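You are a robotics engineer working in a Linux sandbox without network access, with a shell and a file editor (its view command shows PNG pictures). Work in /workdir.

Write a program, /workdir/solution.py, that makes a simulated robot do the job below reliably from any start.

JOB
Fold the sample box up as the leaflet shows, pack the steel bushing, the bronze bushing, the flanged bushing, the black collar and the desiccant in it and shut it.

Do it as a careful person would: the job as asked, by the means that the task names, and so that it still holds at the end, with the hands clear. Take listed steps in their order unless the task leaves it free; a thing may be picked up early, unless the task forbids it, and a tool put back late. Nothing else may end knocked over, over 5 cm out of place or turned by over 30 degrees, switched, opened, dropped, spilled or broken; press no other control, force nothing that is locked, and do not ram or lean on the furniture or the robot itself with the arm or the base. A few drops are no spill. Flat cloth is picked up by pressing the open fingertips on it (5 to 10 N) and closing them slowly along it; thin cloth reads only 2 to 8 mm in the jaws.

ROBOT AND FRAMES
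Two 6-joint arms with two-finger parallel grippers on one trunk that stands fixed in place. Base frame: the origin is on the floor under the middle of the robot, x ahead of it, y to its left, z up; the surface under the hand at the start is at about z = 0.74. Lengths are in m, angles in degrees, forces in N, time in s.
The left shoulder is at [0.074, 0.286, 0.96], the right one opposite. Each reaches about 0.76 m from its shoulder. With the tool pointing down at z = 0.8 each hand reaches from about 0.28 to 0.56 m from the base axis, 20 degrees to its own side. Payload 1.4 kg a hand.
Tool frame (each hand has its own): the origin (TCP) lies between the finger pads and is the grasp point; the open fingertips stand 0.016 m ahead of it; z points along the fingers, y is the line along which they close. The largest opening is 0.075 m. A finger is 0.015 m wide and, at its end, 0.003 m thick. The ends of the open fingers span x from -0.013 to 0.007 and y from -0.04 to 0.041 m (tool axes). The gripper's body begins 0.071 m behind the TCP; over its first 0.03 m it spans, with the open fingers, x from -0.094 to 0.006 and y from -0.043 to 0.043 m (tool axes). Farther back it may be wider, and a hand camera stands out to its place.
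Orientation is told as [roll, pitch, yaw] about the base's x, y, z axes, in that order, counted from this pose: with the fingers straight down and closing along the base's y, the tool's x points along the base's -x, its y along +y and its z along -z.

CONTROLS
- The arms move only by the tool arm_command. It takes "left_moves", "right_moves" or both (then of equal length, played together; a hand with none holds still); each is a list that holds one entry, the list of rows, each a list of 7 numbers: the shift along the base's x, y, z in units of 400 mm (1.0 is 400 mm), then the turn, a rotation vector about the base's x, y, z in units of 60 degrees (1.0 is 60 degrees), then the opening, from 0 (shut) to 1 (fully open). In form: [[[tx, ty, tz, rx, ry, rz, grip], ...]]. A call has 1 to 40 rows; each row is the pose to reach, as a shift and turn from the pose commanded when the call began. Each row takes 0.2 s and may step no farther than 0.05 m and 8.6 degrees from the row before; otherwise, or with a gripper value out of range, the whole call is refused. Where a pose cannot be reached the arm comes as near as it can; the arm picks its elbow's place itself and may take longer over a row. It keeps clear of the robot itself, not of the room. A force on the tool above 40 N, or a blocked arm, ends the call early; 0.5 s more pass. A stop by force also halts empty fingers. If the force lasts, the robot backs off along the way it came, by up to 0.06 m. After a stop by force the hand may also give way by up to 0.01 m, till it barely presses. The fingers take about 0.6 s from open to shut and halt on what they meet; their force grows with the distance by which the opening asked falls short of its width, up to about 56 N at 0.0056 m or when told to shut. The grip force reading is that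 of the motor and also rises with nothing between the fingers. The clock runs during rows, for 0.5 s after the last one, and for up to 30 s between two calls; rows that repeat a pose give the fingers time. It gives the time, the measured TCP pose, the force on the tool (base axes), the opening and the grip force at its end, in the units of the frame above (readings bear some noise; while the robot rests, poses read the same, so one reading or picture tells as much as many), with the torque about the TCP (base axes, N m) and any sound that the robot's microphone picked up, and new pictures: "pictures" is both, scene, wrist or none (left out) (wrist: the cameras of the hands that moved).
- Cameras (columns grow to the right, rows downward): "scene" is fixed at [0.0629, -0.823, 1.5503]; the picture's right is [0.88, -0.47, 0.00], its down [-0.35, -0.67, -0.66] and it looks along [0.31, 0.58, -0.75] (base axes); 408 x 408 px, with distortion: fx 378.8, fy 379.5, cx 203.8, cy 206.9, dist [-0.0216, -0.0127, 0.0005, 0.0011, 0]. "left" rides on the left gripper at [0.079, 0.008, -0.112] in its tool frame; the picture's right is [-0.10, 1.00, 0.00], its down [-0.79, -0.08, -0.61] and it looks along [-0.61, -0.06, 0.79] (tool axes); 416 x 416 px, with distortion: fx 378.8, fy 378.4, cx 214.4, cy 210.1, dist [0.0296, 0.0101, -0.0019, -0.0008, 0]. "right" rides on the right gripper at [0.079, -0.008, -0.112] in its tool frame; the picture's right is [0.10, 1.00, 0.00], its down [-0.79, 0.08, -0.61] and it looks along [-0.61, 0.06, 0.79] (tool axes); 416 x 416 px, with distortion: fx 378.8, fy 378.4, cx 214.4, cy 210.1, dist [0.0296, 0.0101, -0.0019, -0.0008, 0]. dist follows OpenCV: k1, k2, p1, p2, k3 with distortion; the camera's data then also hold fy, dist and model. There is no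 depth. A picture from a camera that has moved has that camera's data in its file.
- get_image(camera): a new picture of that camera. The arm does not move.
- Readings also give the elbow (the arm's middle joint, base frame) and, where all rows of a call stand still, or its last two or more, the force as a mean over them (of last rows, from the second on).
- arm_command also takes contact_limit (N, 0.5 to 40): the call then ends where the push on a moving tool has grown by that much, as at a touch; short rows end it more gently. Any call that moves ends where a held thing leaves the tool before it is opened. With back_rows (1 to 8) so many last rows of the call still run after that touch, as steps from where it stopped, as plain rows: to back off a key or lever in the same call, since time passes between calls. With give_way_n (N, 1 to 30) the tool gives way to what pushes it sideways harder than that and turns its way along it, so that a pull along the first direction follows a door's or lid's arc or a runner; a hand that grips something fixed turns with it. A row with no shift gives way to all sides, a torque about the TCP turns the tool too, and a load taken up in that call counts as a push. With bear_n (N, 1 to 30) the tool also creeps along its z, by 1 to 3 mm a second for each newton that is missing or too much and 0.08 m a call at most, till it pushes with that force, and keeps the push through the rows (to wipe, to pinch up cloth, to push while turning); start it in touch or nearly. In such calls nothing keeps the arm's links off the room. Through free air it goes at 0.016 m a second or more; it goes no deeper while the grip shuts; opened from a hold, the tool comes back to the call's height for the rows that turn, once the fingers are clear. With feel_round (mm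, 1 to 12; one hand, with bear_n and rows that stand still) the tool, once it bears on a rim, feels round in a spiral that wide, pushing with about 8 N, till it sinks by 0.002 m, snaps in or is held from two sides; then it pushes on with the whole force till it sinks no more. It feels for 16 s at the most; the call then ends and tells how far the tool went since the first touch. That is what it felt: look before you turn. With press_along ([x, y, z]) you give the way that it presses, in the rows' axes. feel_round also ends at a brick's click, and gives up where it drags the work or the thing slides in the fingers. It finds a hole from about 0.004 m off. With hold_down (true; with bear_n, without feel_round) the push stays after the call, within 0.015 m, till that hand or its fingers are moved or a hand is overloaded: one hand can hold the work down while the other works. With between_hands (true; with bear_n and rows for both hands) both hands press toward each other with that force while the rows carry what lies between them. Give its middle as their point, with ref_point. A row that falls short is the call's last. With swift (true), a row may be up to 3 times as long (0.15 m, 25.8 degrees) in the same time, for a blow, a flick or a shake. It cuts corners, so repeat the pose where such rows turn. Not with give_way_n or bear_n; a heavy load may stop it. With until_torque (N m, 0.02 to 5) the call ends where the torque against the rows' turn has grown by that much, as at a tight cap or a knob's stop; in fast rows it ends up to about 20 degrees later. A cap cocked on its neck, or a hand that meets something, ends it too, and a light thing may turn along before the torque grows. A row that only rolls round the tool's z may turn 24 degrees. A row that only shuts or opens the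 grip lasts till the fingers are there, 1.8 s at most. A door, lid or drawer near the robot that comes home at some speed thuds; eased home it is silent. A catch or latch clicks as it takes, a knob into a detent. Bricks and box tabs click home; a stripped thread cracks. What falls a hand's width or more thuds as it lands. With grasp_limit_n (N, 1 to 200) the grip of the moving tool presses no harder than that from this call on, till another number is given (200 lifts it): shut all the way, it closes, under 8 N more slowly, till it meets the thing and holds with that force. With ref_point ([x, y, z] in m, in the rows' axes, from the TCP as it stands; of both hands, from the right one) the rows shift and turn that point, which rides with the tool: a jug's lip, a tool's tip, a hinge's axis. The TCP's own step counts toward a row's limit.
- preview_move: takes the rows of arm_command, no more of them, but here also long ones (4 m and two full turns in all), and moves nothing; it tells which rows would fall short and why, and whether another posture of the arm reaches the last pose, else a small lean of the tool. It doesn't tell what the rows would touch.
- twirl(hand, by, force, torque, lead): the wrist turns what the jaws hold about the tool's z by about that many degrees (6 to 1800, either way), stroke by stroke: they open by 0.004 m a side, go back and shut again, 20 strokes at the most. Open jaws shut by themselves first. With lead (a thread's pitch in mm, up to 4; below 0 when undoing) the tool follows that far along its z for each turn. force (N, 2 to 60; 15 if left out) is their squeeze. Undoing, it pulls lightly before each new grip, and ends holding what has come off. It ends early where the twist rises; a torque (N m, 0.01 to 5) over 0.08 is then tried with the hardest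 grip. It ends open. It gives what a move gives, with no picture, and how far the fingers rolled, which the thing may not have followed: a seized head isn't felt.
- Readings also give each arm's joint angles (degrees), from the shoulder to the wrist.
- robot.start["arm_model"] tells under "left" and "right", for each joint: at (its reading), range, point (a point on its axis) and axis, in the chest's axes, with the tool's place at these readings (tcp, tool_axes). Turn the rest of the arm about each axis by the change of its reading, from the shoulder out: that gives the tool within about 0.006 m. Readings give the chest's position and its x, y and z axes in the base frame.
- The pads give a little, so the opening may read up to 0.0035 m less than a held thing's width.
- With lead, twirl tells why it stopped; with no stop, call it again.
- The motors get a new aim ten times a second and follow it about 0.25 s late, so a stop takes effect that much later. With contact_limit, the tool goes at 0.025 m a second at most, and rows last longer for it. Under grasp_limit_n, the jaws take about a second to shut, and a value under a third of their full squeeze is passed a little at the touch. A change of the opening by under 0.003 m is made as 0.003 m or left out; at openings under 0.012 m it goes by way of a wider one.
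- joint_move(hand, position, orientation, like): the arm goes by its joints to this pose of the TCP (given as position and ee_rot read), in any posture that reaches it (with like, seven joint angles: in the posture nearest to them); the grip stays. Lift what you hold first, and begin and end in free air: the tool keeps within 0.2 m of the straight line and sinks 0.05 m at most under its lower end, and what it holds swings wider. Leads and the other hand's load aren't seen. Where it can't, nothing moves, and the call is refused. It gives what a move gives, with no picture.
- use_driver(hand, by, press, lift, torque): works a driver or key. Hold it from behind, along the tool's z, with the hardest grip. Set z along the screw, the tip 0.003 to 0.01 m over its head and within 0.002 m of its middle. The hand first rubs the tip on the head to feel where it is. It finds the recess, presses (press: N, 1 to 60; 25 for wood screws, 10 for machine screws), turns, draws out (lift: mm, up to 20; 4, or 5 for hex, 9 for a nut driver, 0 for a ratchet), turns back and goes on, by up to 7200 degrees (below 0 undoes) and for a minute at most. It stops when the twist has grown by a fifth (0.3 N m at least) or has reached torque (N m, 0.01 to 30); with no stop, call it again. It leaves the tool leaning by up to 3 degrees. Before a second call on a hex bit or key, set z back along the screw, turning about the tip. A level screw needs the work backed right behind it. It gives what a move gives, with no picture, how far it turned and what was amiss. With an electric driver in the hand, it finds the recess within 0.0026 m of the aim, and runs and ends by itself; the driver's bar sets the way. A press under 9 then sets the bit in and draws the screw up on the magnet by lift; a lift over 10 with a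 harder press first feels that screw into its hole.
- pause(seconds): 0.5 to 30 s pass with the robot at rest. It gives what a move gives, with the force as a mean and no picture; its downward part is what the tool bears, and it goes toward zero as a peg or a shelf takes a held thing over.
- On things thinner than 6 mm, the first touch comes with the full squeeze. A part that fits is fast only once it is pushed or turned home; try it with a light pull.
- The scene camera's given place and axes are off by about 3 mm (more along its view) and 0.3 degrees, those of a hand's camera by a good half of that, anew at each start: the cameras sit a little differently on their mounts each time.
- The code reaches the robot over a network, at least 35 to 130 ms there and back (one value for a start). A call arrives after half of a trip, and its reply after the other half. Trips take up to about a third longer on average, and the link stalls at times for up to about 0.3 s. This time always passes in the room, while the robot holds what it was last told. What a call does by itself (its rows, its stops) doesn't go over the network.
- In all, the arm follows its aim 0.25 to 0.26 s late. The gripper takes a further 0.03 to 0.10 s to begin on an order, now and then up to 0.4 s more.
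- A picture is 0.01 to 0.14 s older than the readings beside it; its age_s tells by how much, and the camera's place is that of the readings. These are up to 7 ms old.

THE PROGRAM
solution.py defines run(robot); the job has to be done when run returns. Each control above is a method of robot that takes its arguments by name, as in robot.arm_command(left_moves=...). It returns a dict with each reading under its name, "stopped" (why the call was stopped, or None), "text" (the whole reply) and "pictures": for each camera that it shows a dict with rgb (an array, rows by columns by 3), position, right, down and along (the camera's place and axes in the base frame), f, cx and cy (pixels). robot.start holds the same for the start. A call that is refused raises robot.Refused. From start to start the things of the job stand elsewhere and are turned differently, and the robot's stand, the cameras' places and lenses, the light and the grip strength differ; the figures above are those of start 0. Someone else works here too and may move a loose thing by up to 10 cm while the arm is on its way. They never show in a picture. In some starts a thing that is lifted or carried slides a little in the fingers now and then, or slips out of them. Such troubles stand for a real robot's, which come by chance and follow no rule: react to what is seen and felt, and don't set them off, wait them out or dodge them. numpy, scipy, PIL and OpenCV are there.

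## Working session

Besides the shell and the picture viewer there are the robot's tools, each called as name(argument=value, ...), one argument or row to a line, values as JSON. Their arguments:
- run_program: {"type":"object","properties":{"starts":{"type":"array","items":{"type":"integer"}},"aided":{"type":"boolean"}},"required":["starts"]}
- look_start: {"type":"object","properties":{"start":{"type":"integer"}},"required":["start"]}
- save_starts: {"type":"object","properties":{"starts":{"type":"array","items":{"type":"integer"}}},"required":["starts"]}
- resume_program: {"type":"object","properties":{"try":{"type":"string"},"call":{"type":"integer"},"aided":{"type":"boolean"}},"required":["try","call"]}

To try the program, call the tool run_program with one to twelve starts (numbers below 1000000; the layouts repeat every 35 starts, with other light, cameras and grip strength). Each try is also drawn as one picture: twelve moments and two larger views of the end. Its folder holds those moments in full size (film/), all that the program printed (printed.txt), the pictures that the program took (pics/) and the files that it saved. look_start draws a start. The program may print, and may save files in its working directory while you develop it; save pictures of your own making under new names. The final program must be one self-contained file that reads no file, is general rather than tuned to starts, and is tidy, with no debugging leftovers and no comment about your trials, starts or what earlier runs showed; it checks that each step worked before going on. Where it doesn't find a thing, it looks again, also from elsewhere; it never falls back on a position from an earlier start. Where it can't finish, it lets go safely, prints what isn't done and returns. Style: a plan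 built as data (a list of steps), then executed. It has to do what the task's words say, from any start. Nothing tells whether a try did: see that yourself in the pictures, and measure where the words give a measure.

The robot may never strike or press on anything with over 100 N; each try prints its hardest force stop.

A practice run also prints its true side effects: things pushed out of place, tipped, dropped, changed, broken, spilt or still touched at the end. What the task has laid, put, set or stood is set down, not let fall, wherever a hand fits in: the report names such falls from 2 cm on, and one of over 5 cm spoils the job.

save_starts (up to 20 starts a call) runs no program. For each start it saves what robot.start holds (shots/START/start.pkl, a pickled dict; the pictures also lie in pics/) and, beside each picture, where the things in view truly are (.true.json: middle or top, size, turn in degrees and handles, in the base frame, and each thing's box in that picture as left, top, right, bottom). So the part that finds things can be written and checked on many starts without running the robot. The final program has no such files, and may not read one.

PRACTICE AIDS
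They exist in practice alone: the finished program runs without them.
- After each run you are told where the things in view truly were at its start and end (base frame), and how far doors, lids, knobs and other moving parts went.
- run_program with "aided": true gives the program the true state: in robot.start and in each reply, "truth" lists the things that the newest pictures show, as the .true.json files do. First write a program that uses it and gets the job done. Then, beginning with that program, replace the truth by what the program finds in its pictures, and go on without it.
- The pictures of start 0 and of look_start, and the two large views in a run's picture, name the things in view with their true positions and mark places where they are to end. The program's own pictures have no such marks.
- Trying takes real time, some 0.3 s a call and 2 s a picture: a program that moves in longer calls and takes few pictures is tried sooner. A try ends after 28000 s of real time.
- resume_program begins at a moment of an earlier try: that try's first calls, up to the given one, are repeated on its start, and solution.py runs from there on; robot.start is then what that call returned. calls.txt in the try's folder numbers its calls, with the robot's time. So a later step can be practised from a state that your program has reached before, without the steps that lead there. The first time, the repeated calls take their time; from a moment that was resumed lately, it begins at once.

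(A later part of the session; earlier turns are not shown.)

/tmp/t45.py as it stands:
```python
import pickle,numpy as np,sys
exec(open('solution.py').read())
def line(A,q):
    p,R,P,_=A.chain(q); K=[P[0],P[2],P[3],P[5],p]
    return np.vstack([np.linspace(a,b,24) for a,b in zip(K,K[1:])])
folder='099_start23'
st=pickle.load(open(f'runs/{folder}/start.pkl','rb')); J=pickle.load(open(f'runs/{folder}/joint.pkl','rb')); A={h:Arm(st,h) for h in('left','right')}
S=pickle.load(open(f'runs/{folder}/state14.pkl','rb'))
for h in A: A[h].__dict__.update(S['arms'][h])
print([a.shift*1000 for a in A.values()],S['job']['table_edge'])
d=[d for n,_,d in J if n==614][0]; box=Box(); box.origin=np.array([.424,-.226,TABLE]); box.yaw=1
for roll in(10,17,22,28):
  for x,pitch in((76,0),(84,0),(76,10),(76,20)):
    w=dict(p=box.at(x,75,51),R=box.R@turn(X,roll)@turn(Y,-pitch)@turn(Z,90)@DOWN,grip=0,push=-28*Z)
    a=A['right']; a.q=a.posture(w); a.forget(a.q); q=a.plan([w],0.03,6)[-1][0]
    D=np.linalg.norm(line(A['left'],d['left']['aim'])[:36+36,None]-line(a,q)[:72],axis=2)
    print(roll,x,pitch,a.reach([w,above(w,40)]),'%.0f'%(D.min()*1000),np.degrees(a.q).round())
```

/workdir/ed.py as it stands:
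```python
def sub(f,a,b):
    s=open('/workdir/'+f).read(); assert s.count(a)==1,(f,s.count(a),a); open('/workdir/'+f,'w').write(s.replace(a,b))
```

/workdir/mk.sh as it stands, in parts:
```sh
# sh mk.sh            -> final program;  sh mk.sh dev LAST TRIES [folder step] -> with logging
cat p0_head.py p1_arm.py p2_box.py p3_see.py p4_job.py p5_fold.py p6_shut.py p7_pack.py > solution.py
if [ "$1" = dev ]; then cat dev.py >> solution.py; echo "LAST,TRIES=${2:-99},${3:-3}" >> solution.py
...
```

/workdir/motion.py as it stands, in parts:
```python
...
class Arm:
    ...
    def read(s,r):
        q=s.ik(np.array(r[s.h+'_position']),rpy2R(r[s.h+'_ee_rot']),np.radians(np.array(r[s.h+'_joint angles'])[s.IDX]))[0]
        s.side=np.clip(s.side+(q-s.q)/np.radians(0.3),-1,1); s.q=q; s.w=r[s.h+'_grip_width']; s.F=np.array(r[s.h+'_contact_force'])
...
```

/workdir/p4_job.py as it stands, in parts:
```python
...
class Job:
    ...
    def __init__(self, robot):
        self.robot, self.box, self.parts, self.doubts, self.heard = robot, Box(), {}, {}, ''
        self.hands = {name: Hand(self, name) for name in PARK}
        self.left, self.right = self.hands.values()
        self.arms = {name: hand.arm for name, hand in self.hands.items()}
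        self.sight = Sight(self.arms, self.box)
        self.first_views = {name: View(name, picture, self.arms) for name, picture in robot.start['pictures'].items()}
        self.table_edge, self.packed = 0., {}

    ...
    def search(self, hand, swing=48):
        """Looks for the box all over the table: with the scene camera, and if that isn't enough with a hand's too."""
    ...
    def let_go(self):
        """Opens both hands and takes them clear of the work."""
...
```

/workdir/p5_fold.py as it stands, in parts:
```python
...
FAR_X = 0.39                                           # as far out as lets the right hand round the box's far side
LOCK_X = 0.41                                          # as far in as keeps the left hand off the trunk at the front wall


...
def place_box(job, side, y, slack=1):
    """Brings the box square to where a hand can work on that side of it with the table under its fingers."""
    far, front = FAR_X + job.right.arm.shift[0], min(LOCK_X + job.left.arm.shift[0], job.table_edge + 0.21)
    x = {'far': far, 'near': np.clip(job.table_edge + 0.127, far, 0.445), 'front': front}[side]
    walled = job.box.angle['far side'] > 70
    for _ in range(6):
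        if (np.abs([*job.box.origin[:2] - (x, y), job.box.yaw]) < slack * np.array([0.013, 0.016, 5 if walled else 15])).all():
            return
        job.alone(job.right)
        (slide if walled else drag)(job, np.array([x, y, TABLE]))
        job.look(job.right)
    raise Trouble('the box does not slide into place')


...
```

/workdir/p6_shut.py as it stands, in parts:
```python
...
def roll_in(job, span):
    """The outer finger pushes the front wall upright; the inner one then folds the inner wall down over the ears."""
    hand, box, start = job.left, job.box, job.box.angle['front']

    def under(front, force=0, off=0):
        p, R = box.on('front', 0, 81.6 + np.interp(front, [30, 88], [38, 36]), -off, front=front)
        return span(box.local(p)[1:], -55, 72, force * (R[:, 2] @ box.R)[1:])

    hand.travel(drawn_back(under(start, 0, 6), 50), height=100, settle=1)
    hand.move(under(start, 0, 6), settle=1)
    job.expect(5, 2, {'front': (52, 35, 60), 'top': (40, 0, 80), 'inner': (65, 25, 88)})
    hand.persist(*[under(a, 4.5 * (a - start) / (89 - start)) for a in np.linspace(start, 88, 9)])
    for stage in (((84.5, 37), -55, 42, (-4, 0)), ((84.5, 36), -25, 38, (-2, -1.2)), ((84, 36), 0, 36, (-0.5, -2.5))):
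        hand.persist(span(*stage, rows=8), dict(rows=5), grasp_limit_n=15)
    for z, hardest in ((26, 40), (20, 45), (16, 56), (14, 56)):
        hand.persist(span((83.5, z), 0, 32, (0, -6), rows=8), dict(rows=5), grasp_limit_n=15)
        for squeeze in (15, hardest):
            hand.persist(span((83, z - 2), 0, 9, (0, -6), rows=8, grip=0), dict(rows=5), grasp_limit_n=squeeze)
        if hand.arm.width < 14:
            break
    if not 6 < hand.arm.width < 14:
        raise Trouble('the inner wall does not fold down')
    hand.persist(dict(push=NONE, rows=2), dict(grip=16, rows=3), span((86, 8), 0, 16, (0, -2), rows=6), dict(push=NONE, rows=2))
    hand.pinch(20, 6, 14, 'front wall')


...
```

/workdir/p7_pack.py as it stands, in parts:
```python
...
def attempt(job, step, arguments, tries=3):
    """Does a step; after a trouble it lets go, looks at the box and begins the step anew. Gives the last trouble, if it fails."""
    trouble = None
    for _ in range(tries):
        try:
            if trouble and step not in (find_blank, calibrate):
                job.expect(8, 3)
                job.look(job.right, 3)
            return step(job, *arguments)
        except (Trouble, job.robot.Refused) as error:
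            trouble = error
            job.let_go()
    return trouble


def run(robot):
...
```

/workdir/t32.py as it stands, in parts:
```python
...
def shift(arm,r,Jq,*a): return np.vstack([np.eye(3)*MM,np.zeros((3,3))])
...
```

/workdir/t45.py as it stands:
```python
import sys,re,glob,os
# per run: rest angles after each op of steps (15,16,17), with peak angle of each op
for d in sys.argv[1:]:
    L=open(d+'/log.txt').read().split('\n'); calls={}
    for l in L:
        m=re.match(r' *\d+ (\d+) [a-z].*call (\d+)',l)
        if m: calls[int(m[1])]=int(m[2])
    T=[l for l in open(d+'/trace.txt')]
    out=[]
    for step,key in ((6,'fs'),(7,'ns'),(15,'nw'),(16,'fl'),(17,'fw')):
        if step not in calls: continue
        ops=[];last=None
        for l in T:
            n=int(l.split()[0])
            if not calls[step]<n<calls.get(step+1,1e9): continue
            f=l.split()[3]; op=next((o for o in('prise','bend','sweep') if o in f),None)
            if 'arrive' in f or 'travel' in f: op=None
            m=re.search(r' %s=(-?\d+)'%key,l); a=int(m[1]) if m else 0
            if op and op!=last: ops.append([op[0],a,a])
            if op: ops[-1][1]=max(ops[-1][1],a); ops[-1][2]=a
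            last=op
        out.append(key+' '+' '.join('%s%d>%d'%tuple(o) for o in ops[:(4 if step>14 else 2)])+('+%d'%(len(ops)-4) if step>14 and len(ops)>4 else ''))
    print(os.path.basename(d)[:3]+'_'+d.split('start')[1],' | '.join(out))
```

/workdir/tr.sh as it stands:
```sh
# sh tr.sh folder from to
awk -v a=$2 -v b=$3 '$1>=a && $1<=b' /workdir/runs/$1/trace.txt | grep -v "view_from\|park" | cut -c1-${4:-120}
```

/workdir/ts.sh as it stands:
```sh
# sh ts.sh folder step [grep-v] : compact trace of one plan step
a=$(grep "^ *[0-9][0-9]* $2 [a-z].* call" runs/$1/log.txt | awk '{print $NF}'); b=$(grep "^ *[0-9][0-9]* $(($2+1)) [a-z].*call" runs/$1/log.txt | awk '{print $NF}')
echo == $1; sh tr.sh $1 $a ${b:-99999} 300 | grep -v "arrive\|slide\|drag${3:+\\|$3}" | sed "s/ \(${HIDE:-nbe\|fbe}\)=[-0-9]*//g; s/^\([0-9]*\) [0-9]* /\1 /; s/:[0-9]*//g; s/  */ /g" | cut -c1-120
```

```bash
cd /workdir && python - <<'EOF'
from ed import sub
sub('p5_fold.py', """    far, front = FAR_X + job.right.arm.shift[0], min(LOCK_X + job.left.arm.shift[0], job.table_edge + 0.21)
    x = {'far': far, 'near': np.clip(job.table_edge + 0.127, far, 0.445), 'front': front}[side]
""", """    x = {'far': FAR_X + job.right.arm.shift[0],
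         'near': np.clip(job.table_edge + 0.127, NEAR_X + job.right.arm.shift[0], 0.445) + job.standoff,
         'front': min(NEAR_X + job.left.arm.shift[0], job.table_edge + 0.21) + job.standoff}[side]
""")
sub('p5_fold.py', """LOCK_X = 0.41                                          # as far in as keeps the left hand off the trunk at the front wall
""", """NEAR_X = 0.41                                          # as far in as keeps the arms off the trunk at its near side and front
""")
sub('p4_job.py', "self.table_edge, self.packed = 0., {}", "self.table_edge, self.standoff, self.packed = 0., 0., {}")
sub('p7_pack.py', """            trouble = error
            job.let_go()
""", """            trouble = error
            if "robot's body" in str(error):
                job.standoff = min(job.standoff + 0.015, 0.03)
            job.let_go()
""")
EOF
grep -n LOCK_X p*.py; for f in runs/114_start*; do echo -n "$(basename $f): "; awk '/ 20 pack/{p=1} / 25 check/{p=0} p' $f/log.txt | grep -o "r1 mis.*" | sed 's/r1 mis//' | tr '\n' '|' | tr -s ' '; echo; done; grep -h "TROUBLE\|cut \|REJECT" runs/114_start{31,68,69,37,40,45,46,47,53}/log.txt | cut -c1-150; python t51.py runs/114_start*; python t45.py runs/114_start* | cut -d'|' -f2-4
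```

```text
114_start31: 0.01 d-3,2,-0.0|0.02 d-3,1,-0.1|0.00 d-2,1,-0.2|0.00 d-2,1,-0.1|0.03 d-3,0,-0.1|
114_start37: 0.02 d-3,2,-0.1|0.01 d-2,1,-0.1|0.00 d-3,0,-0.0|0.01 d-3,-1,-0.2|0.02 d-4,0,-0.3|
114_start39: 
114_start40: 0.01 d-2,-1,-0.0|0.01 d-1,0,0.3|0.00 d-2,0,0.3|0.00 d-2,1,0.4|0.03 d-2,1,0.3|
114_start45: 0.01 d-3,1,-0.1|0.01 d-3,2,-0.0|0.00 d-3,2,-0.0|0.01 d-3,1,-0.1|0.03 d-3,1,0.1|
114_start46: 0.02 d-3,1,-0.3|0.01 d-3,2,-0.2|0.00 d-3,2,-0.2|0.00 d-3,2,-0.2|0.03 d-4,0,0.4|
114_start47: 0.01 d-1,0,-0.0|0.01 d-1,2,0.1|0.00 d-1,2,0.1|0.00 d-1,1,0.0|0.03 d-2,1,0.2|
114_start53: 0.02 d-3,2,-0.3|0.02 d-3,2,-0.3|0.00 d-3,2,-0.5|0.01 d-4,0,-0.4|0.04 d-3,0,-0.4|
114_start68: 0.05 d-3,-1,-0.6|0.01 d-3,0,-0.4|0.01 d-3,-1,-0.5|0.00 d-3,0,-0.4|0.04 d-4,-1,-0.1|
114_start69: 0.02 d-2,1,0.2|0.01 d-2,1,0.2|0.00 d-2,1,-0.0|0.02 d-2,-1,0.0|0.02 d-3,0,0.2|
 358   cut ['fold_up', 'prise', 'persist'] stopped in row 6 (right hand): the held thing left the tool; the commanded pose is now the measured one
2047   cut ['fold_up', 'bend', 'persist'] stopped in row 10 (right hand): the held thing left the tool; the commanded pose is now the measured one
1077   cut ['fold_up', 'bend', 'persist'] stopped in row 9 (right hand): the held thing left the tool; the commanded pose is now the measured one
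1472   TROUBLE the left hand has missed the front wall
1846   cut ['fold_up', 'bend', 'persist'] stopped in row 10 (right hand): the held thing left the tool; the commanded pose is now the measured one
2199   cut ['fold_up', 'bend', 'persist'] stopped in row 11 (right hand): the held thing left the tool; the commanded pose is now the measured one
 315   cut ['fold_up', 'prise', 'persist'] stopped in row 5 (right hand): the held thing left the tool; the commanded pose is now the measured one
1307   cut ['fold_up', 'straddle', 'persist'] stopped in row 5 (right hand): the held thing left the tool; the commanded pose is now the measured one
 670   cut ['fold_up', 'sweep', 'persist'] stopped in row 23 (right hand): the force on the tool passed its limit at 40 N (the readings are from after
1115   cut ['fold_up', 'straddle', 'persist'] stopped in row 7 (right hand): the force on the tool passed its limit at 40 N (the readings are from aft
1508   cut ['fold_up', 'bend', 'persist'] stopped in row 8 (right hand): the force on the tool passed its limit at 40 N (the readings are from after t
 528   cut ['fold_up', 'bend', 'persist'] stopped in row 9 (right hand): the force on the tool passed its limit at 40 N (the readings are from after t
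1832   cut ['fold_up', 'bend', 'persist'] stopped in row 9 (right hand): the held thing left the tool; the commanded pose is now the measured one
1754   cut ['fold_up', 'bend', 'persist'] stopped in row 10 (right hand): the held thing left the tool; the commanded pose is now the measured one
2716   cut ['f', 'close_lid', 'persist'] stopped in row 6 (left hand): the held thing left the tool; the commanded pose is now the measured one
1944   cut ['fold_up', 'bend', 'persist'] stopped in row 11 (right hand): the held thing left the tool; the commanded pose is now the measured one
fs 114_31 p0/0 i8 F20 15>4 | p4/4 i8 F22 12>3 | p3/4 i7 F20 23>6 | H6/6 i-1 F19 51>22
fs 114_37 p0/0 i9 F21 15>5 | H5/2 i-4 F19 22>6 | H6/6 i-1 F21 20>6 | H6/4 i-2 F21 48>20
fs 114_39 p0/0 i9 F22 15>4 | H4/0 i-3 F22 27>8
fs 114_40 p0/0 i10 F19 21>7 | H7/5 i-1 F20 51>21
fs 114_45 p0/0 i9 F22 21>6 | H6/2 i-2 F20 49>20
fs 114_46 p0/2 i10 F21 22>7 | H7/3 i-2 F22 48>20
fs 114_47 p0/0 i8 F20 15>4 | p4/4 i10 F20 21>6
fs 114_53 p0/0 i9 F21 15>4 | H4/2 i-2 F21 48>20
fs 114_68 p0/0 i11 F20 22>7 | H7/4 i-2 F20 49>21
fs 114_69 p0/0 i7 F21 14>0 | p0/2 i8 F20 16>4 | p4/6 i8 F20 20>7 | H7/4 i-1 F19 20>5 | p5/5 i-1 F19 24>7 | p7/6 i-2 F19 25>9 | H9/7 i-2 F20 46>19
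fw 114_31 p0/0 i11 F19 6>0 | p0/0 i10 F20 20>6 | H6/5 i1 F21 46>19
fw 114_37 p0/0 i11 F21 21>6 | H6/5 i1 F21 50>21
fw 114_40 p0/0 i11 F19 14>4 | H4/4 i1 F21 49>22
fw 114_45 p0/0 i10 F22 14>3 | H3/2 i0 F21 49>20
fw 114_46 p0/0 i12 F20 22>7 | H7/6 i1 F21 49>21
fw 114_47 p0/0 i11 F20 21>7 | H7/3 i-0 F20 49>21
fw 114_53 p0/0 i10 F21 21>6 | H6/7 i1 F20 48>20
fw 114_68 p0/0 i9 F21 14>2 | H2/0 i-0 F20 47>20
fw 114_69 p0/0 i12 F20 20>6 | H6/6 i2 F19 49>22
 ns p36>12 b83>48 | nw p38>17 b85>49 b141>84 | fl p38>16 b85>49 b108>65 b130>78 
 ns p40>16 b134>80 | nw p39>17 b84>49 b141>85 s142>85 | fl p27>8 b61>34 b107>65 b131>78 
 ns p0>0 p0>0
 ns p39>15 b130>78 | nw p40>14 b85>49 b136>81 s145>87 | fl p36>14 b86>49 b108>64 b130>78 
 ns p40>16 b124>74 | nw p39>17 b84>48 b130>77 s144>86 | fl p32>10 b67>38 b107>64 b130>78 
 ns p40>18 b129>77 | nw p40>15 b85>49 b139>83 s141>84 | fl p39>14 b85>49 b131>78 
 ns p40>14 b84>48 | nw p40>17 b84>49 b141>84 s144>86 | fl p39>14 b86>50 b114>67 b131>78 
 ns p40>18 b136>81 | nw p29>11 b73>41 b115>68 s142>84+2 | fl p38>16 b85>49 b108>65 b131>78 
 ns p41>19 b134>80 | nw p39>17 b85>49 b142>85 | fl p38>16 b84>49 b115>68 b131>78 
 ns p40>16 b133>80 | nw p39>18 b82>47 b141>84 | fl p37>16 b85>49 b108>65 b131>78 
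```

```bash
cd /workdir && HIDE='ns\|fs\|nfe\|ffe\|nbe\|fbe' sh ts.sh 114_start68 14 | cut -c1-105 | head -64
```

```text
== 114_start68
476 r pinch/jaws [100 -1 40] w2.2 g27 [0 1 4] |403 -296 1.0 0| fr=36 top=77
490 r pinch/jaws [97 1 40] w2.2 g26 [-4 -1 3] |427 -229 1.5 0| fr=36 top=77
499 r pinch/jaws [-94 0 40] w2.2 g25 [0 1 1] |425 -228 1.8 0| fr=35 top=77
510 r lock_front/hold_base [-12 -63 27] w0.0 g30 [ 1 -1 2] |425 -228 1.8 0| fr=35 top=77
511 r lock_front/hold_base [-18 -62 27] w0.0 g30 [ 4 -1 -2] |425 -228 1.8 0| fr=35 top=77
512 r hold_base/bear [-16 -65 15] w0.0 g30 [ 0 -2 17] |425 -228 1.8 0| fr=35 top=77
513 l roll_in/travel [-139 563 213] w67.3 g0 [ 0 0 -1] |425 -228 1.8 0| fr=35 top=77
515 l roll_in/travel [-78 139 100] w72.2 g0 [0 0 3] |425 -228 1.8 0| fr=35 top=77
516 l roll_in/travel [-78 141 97] w72.2 g0 [-3 2 2] |425 -228 1.8 0| fr=35 top=77
517 l lock_front/roll_in [-68 99 71] w72.2 g0 [-2 3 3] |425 -228 1.8 0| fr=35 top=77
518 l lock_front/roll_in [-64 99 73] w72.2 g0 [-3 2 2] |425 -228 1.8 0| fr=35 top=77
519 l lock_front/roll_in [-67 72 87] w72.5 g1 [-3 10 3] |425 -228 1.8 0| fr=74 top=77
520 l lock_front/roll_in [-67 78 76] w41.8 g1 [0 2 3] |425 -228 1.8 0| fr=83 top=73
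521 l lock_front/roll_in [-68 58 72] w38.9 g0 [-3 8 3] |425 -228 1.8 0| fr=89 top=83 in=4
522 l lock_front/roll_in [-70 47 65] w35.9 g0 [-4 10 4] |425 -228 1.8 0| fr=91 top=97 in=9
523 l lock_front/roll_in [-69 49 61] w34.0 g5 [ 0 -3 8] |425 -228 1.8 0| fr=91 top=98 in=15
524 l lock_front/roll_in [-68 57 60] w20.4 g10 [-2 1 7] |425 -228 1.8 0| fr=91 top=99 in=37
525 l lock_front/roll_in [-68 60 59] w13.7 g39 [-1 0 8] |425 -228 1.8 0| fr=90 top=98 in=57
526 l lock_front/roll_in [-66 61 58] w15.9 g7 [-5 5 10] |425 -228 1.8 0| fr=89 top=98 in=54
527 l pinch/jaws [-66 61 58] w14.4 g21 [-6 7 10] |426 -228 1.8 0| fr=90 top=98 in=59
528 l pinch/jaws [-66 61 58] w14.4 g20 [-6 9 10] |426 -228 1.8 0| fr=90 top=98 in=59
529 r let_go [-16 -57 23] w15.5 g0 [ 2 -2 6] |426 -228 1.8 0| fr=90 top=98 in=59
530 r let_go [-12 -89 69] w15.9 g0 [ 0 0 -1] |426 -228 1.7 0| fr=90 top=98 in=59
531 l let_go [-65 61 52] w30.7 g2 [ 3 -7 -1] |422 -220 1.0 1| fr=88 top=97 in=47
532 l let_go [-88 57 114] w30.7 g1 [-1 0 -2] |404 -217 3.3 11| fr=88 top=96 in=42 bk=2 lid=2
546 r pinch/jaws [100 -2 40] w2.2 g27 [-3 -1 2] |424 -189 -0.1 0| fr=52 top=76 in=32
561 r pinch/jaws [97 -2 37] w2.2 g26 [2 1 3] |427 -224 0.8 0| fr=51 top=76 in=32
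570 r pinch/jaws [-94 3 40] w2.2 g25 [0 0 2] |426 -225 0.0 0| fr=51 top=76 in=32
581 r lock_front/hold_base [-16 -63 30] w0.0 g30 [0 0 1] |426 -225 0.0 0| fr=51 top=76 in=32
582 r lock_front/hold_base [-18 -62 27] w0.0 g30 [-5 1 2] |426 -225 0.0 0| fr=51 top=76 in=32
583 r hold_base/bear [-14 -65 15] w0.0 g29 [ 1 -2 21] |426 -225 0.0 0| fr=51 top=76 in=32
584 l roll_in/travel [-77 137 100] w72.2 g0 [1 0 2] |426 -225 0.0 0| fr=51 top=76 in=32
585 l roll_in/travel [-76 138 101] w72.2 g0 [ 3 -2 -3] |426 -225 0.0 0| fr=51 top=76 in=32
586 l lock_front/roll_in [-68 98 75] w72.2 g0 [-3 4 2] |426 -225 0.0 0| fr=51 top=76 in=32
587 l lock_front/roll_in [-63 95 77] w72.2 g0 [-3 3 3] |426 -225 0.1 0| fr=51 top=76 in=32
588 l lock_front/roll_in [-67 70 88] w72.5 g1 [-4 9 1] |426 -225 0.0 0| fr=85 top=68 in=31
589 l lock_front/roll_in [-66 76 79] w41.8 g1 [0 2 2] |426 -225 0.0 0| fr=91 top=67 in=31
590 l lock_front/roll_in [-68 62 67] w38.9 g0 [-2 6 1] |426 -225 0.0 0| fr=84 top=72 in=33
591 l lock_front/roll_in [-70 52 56] w36.3 g1 [-4 11 2] |426 -225 0.0 0| fr=87 top=92 in=37
592 l lock_front/roll_in [-70 54 40] w32.2 g1 [-4 7 3] |426 -225 0.0 0| fr=88 top=97 in=50
593 l lock_front/roll_in [-68 60 40] w22.6 g10 [ 3 -8 3] |426 -225 0.0 0| fr=89 top=97 in=62
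594 l lock_front/roll_in [-68 61 40] w17.4 g32 [-1 0 1] |426 -225 0.0 0| fr=90 top=79 in=86
595 l lock_front/roll_in [-75 58 28] w31.8 g1 [-4 8 3] |426 -225 0.0 0| fr=89 top=91 in=69
596 l lock_front/roll_in [-72 59 29] w22.9 g11 [ 3 -9 2] |426 -225 0.0 0| fr=89 top=86 in=77
597 l lock_front/roll_in [-72 65 29] w8.5 g38 [ 1 -1 0] |426 -225 0.0 0| fr=90 top=71 in=109
598 l lock_front/roll_in [-72 65 28] w15.5 g0 [-1 0 4] |426 -225 0.0 0| fr=89 top=82 in=97
599 l pinch/jaws [-71 65 28] w8.9 g27 [0 0 4] |426 -225 0.0 0| fr=90 top=84 in=97
600 l pinch/jaws [-71 65 28] w8.9 g27 [-1 0 4] |426 -225 0.0 0| fr=90 top=84 in=97
601 r lock_front/seat_tabs [-15 -63 19] w0.0 g30 [-2 0 4] |426 -225 0.0 0| fr=90 top=84 in=97
602 r seat_tabs/travel [77 73 87] w0.0 g30 [1 0 2] |427 -227 -0.3 0| fr=90 top=84 in=97
603 r seat_tabs/travel [76 73 87] w0.0 g30 [-1 0 0] |427 -227 -0.3 0| fr=90 top=84 in=97
604 r lock_front/seat_tabs [79 73 71] w0.0 g30 [1 0 2] |427 -227 -0.3 0| fr=90 top=84 in=97
605 r lock_front/seat_tabs [76 72 68] w0.0 g30 [ 7 2 -1] |427 -227 -0.3 0| fr=90 top=84 in=97
606 r seat_tabs/bear [75 71 62] w0.0 g30 [ 0 -1 19] |427 -227 -0.3 0| fr=90 top=84 in=97
607 r lock_front/seat_tabs [75 71 62] w0.0 g29 [-1 0 18] |427 -227 -0.3 0| fr=90 top=84 in=97
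608 r lock_front/seat_tabs [73 71 60] w0.0 g30 [ 2 1 23] |427 -227 -0.3 0| fr=90 top=84 in=96
609 r lock_front/seat_tabs [73 71 60] w0.0 g30 [ 0 0 23] |427 -227 -0.3 0| fr=90 top=84 in=96
610 r lock_front/seat_tabs [73 71 60] w0.0 g30 [ 1 0 24] |427 -227 -0.3 0| fr=90 top=84 in=96
611 r lock_front/seat_tabs [73 71 60] w0.0 g30 [ 1 0 24] |427 -227 -0.3 0| fr=90 top=85 in=96
612 r lock_front/seat_tabs [73 71 60] w0.0 g30 [ 0 0 24] |427 -227 -0.3 0| fr=90 top=85 in=96
613 l seat_tabs/jaws [-70 65 28] w14.8 g0 [-2 3 2] |427 -228 -0.3 0| fr=90 top=94 in=86
615 r lock_front/seat_tabs [ 41 -86 124] w0.0 g29 [ 6 -2 0] |427 -228 -0.2 0| fr=90 top=95 in=85
616 l lock_front/seat_tabs [-69 68 30] w30.0 g0 [ 0 -1 -1] |428 -230 -0.3 0| fr=89 top=95 in=84
```

```bash
cd /workdir && cat > t53.py <<'EOF'
import sys,re
for d in sys.argv[1:]:
    out=[]
    for l in open(d+'/trace.txt'):
        m=re.search(r'\[ *(-?\d+) +(-?\d+) +(-?\d+)\] w([\d.]+) g(\d+)',l)
        if 'roll_in' in l and 'travel' not in l:
            a=lambda k:(re.search(r' %s=(-?\d+)'%k,l) or [0,'0'])[1]
            if not out: out.append('top%s in%s:'%(a('top'),a('in')))
            if int(m[5])>25: out.append('w%s z%s in%s'%(m[4],m[3],a('in')))
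    print(d[5:],' | '.join(out))
EOF
python t53.py runs/114_start* runs/111_start* runs/110_start*
```

```text
114_start31 top56 in14: | w17.8 z49 in69 | w8.6 z31 in110
114_start37 top47 in21: | w8.6 z35 in109
114_start39 
114_start40 top66 in13: | w17.7 z46 in66 | w8.5 z29 in109
114_start45 top28 in54: | w8.3 z34 in121
114_start46 top27 in56: | w8.4 z34 in121
114_start47 top26 in55: | w8.3 z41 in122
114_start53 top76 in0: | w19.5 z40 in63 | w8.7 z28 in109
114_start68 top77 in0: | w13.7 z59 in57 | w17.4 z40 in86 | w8.5 z29 in109
114_start69 top25 in57: | w8.1 z36 in121
111_start31 top25 in57: | w8.3 z40 in122
111_start32 top76 in0: | w18.9 z48 in61 | w8.6 z30 in109
111_start35 top25 in57: | w8.3 z44 in121
111_start36 top70 in8: | w18.8 z43 in61 | w8.5 z25 in109
111_start41 top75 in0: | w19.2 z43 in63 | w8.6 z27 in109
111_start48 top76 in0: | w18.1 z47 in60 | w8.4 z27 in109
111_start68 top18 in64: | w8.1 z43 in122
111_start69 top52 in18: | w17.4 z39 in75 | w8.5 z23 in109
110_start31 top33 in48: | w8.3 z35 in116
110_start32 top76 in0: | w19.3 z47 in62 | w8.6 z30 in109
110_start35 
110_start38 top42 in39: | w8.6 z30 in110
110_start42 top25 in57: | w8.4 z35 in122
110_start44 top43 in27: | w12.6 z29 in103
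110_start54 top49 in18: | w17.7 z41 in80 | w8.6 z28 in109
110_start60 top25 in58: | w8.2 z43 in122
110_start68 top76 in0: | w18.9 z48 in60 | w8.5 z34 in111
110_start69 
```

```bash
cd /workdir && python - <<'EOF'
from ed import sub
sub('p6_shut.py', """        if hand.arm.width < 14:
            break""", """        if hand.arm.width < 11:
            break""")
EOF
cat > t54.py <<'EOF'
import glob,re,pickle,numpy as np
for d in sorted(glob.glob('runs/09[0-9]_start*')+glob.glob('runs/1[01]*_start*')):
    try: T=open(d+'/trace.txt').read().split('\n')
    except: continue
    last=None
    for l in T:
        m=re.search(r'\|(-?\d+) (-?\d+) (-?[\d.]+) (\d+)\|',l)
        if not m: continue
        p=np.array([float(m[1]),float(m[2])]); f=l.split()[3]
        if last is not None and np.linalg.norm(p-last)>15 and ('travel' in f or 'arrive' in f) : print(d[5:],l.split()[:4],last,p)
        last=p
EOF
python t54.py | cut -c1-150 | head -30; grep -H "moved [0-9][0-9]\|part#.* -$" runs/09*/log.txt runs/1[01]*/log.txt | cut -c6-90 | head -40
```

```text
095_start4 ['1219', '3228', 'r', 'view_from:887/travel:297'] [ 372. -227.] [ 369. -204.]
097_start10 ['1152', '2913', 'r', 'view_from:887/travel:297'] [ 383. -215.] [ 387. -190.]
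097_start10 ['1159', '2930', 'r', 'view_from:887/travel:297'] [ 387. -190.] [ 404. -158.]
111_start68 ['876', '2421', 'r', 'carry:1663/travel:306'] [ 411. -231.] [ 364. -298.]
114_start68 ['534', '1485', 'l', 'park:878/travel:308'] [ 401. -213.] [ 420. -188.]
090_start43/log.txt: 177   part#9 l black 17,-15 moved 17
090_start43/log.txt: 198   part#11 l black 15,-12 moved 10
090_start43/log.txt:3259   part#142 l flang -
091_start33/log.txt: 196   part#11 l black 0,0 moved 11
094_start0/log.txt:3234   part#138 r black 0,0 moved 10
094_start0/log.txt:3264   part#141 r desic -2,-2 moved 13
095_start4/log.txt:3027   part#40 l desic 1,-2 moved 25
095_start4/log.txt:3061   part#43 r desic -
097_start10/log.txt:2554   part#111 l flang 2,-3 moved 10
097_start10/log.txt:2671   part#120 l desic 0,-1 moved 22
097_start19/log.txt:2770   part#112 r steel 0,1 moved 10
097_start19/log.txt:2899   part#123 r black -1,0 moved 13
097_start5/log.txt:2829   part#118 l bronz 0,-1 moved 11
097_start5/log.txt:2891   part#123 l flang 4,-1 moved 14
099_start15/log.txt:2679   part#110 l flang -
099_start15/log.txt:2743   part#117 l flang 0,-3 moved 14
099_start17/log.txt:2645   part#113 l flang 9,0 moved 13
099_start17/log.txt:2711   part#118 l black 7,-5 moved 15
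099_start21/log.txt:2636   part#116 l desic -1,1 moved 13
100_start26/log.txt:3880   part#160 r black 2,4 moved 11
100_start59/log.txt:2335   part#92 r black 0,0 moved 13
100_start78/log.txt:2720   part#120 l flang 14,-3 moved 25
107_start78/log.txt:2721   part#0 l flang 6,0 moved 17
110_start31/log.txt:2587   part#114 r steel -2,0 moved 10
110_start38/log.txt:2370   part#97 l bronz -2,-2 moved 10
110_start38/log.txt:2442   part#102 r black 5,2 moved 16
110_start42/log.txt:2399   part#96 l steel 1,1 moved 21
110_start42/log.txt:2577   part#109 l black 0,0 moved 17
110_start54/log.txt:2185   part#85 r steel 1,1 moved 13
110_start68/log.txt:2302   part#94 r steel -1,0 moved 10
111_start32/log.txt:2287   part#92 l black 0,-1 moved 12
111_start32/log.txt:2349   part#97 l desic -2,0 moved 11
111_start35/log.txt: 195   part#8 l bronz -
111_start35/log.txt:2290   part#94 r desic 8,2 moved 22
111_start35/log.txt:2294   part#95 r desic -2,1 moved 10
111_start36/log.txt:2531   part#105 r flang -2,-1 moved 10
111_start68/log.txt:2429   part#97 r flang -1,0 moved 22
111_start68/log.txt:2957   part#138 r desic -
111_start68/log.txt:3114   part#153 r desic -
111_start69/log.txt:2979   part#125 r black -1,-1 moved 14
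```

```bash
cd /workdir && cat mk.sh && sh mk.sh && wc solution.py && python -m py_compile solution.py && echo ok && timeout 500 python dry.py 0 2>&1 | tail -20
```

```text
# sh mk.sh            -> final program;  sh mk.sh dev LAST TRIES [folder step] -> with logging
cat p0_head.py p1_arm.py p2_box.py p3_see.py p4_job.py p5_fold.py p6_shut.py p7_pack.py > solution.py
if [ "$1" = dev ]; then cat dev.py >> solution.py; echo "LAST,TRIES=${2:-99},${3:-3}" >> solution.py
 if [ -n "$4" ]; then d=$(ls -d /workdir/runs/$4); echo "RESUME=('$d',$5)" >> solution.py; echo $d; grep -h "^ *[0-9][0-9]* $5 [a-z].*call" $d/log.txt; else echo "RESUME=None" >> solution.py; fi; fi
 1843 12109 95198 solution.py
ok
   reach (35, 20) 24 24
   reach 31 2 2
19 press the front wall home t1862 n550 p141 cpu31
20 pack the steel bushing t1893 n560 p144 cpu32
   carry steel bushing right 20 [ 0.39 -0.2 ] True
21 pack the bronze bushing t1921 n574 p145 cpu32
   carry bronze bushing right 20 [ 0.44 -0.2 ] True
22 pack the flanged bushing t1946 n588 p146 cpu33
   carry flanged bushing right 0 [ 0.42 -0.26] True
23 pack the black collar t1970 n602 p147 cpu33
   carry black collar right 0 [ 0.36 -0.26] True
24 pack the desiccant t1995 n616 p148 cpu33
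   carry desiccant right 38 [ 0.36 -0.06] True
   carry desiccant right 0 [ 0.34 -0.2 ] True
25 check the contents t2046 n644 p149 cpu34
26 shut the lid t2067 n649 p154 cpu35
   reach 25 3 3
   !! the lid does not stay shut <module>:59/close_lid:236 [ 10.  21. 106.  51.  91.  48.]
0 shut the lid TROUBLE the lid does not stay shut
0 done t2160 n680 p160 cpu37
```

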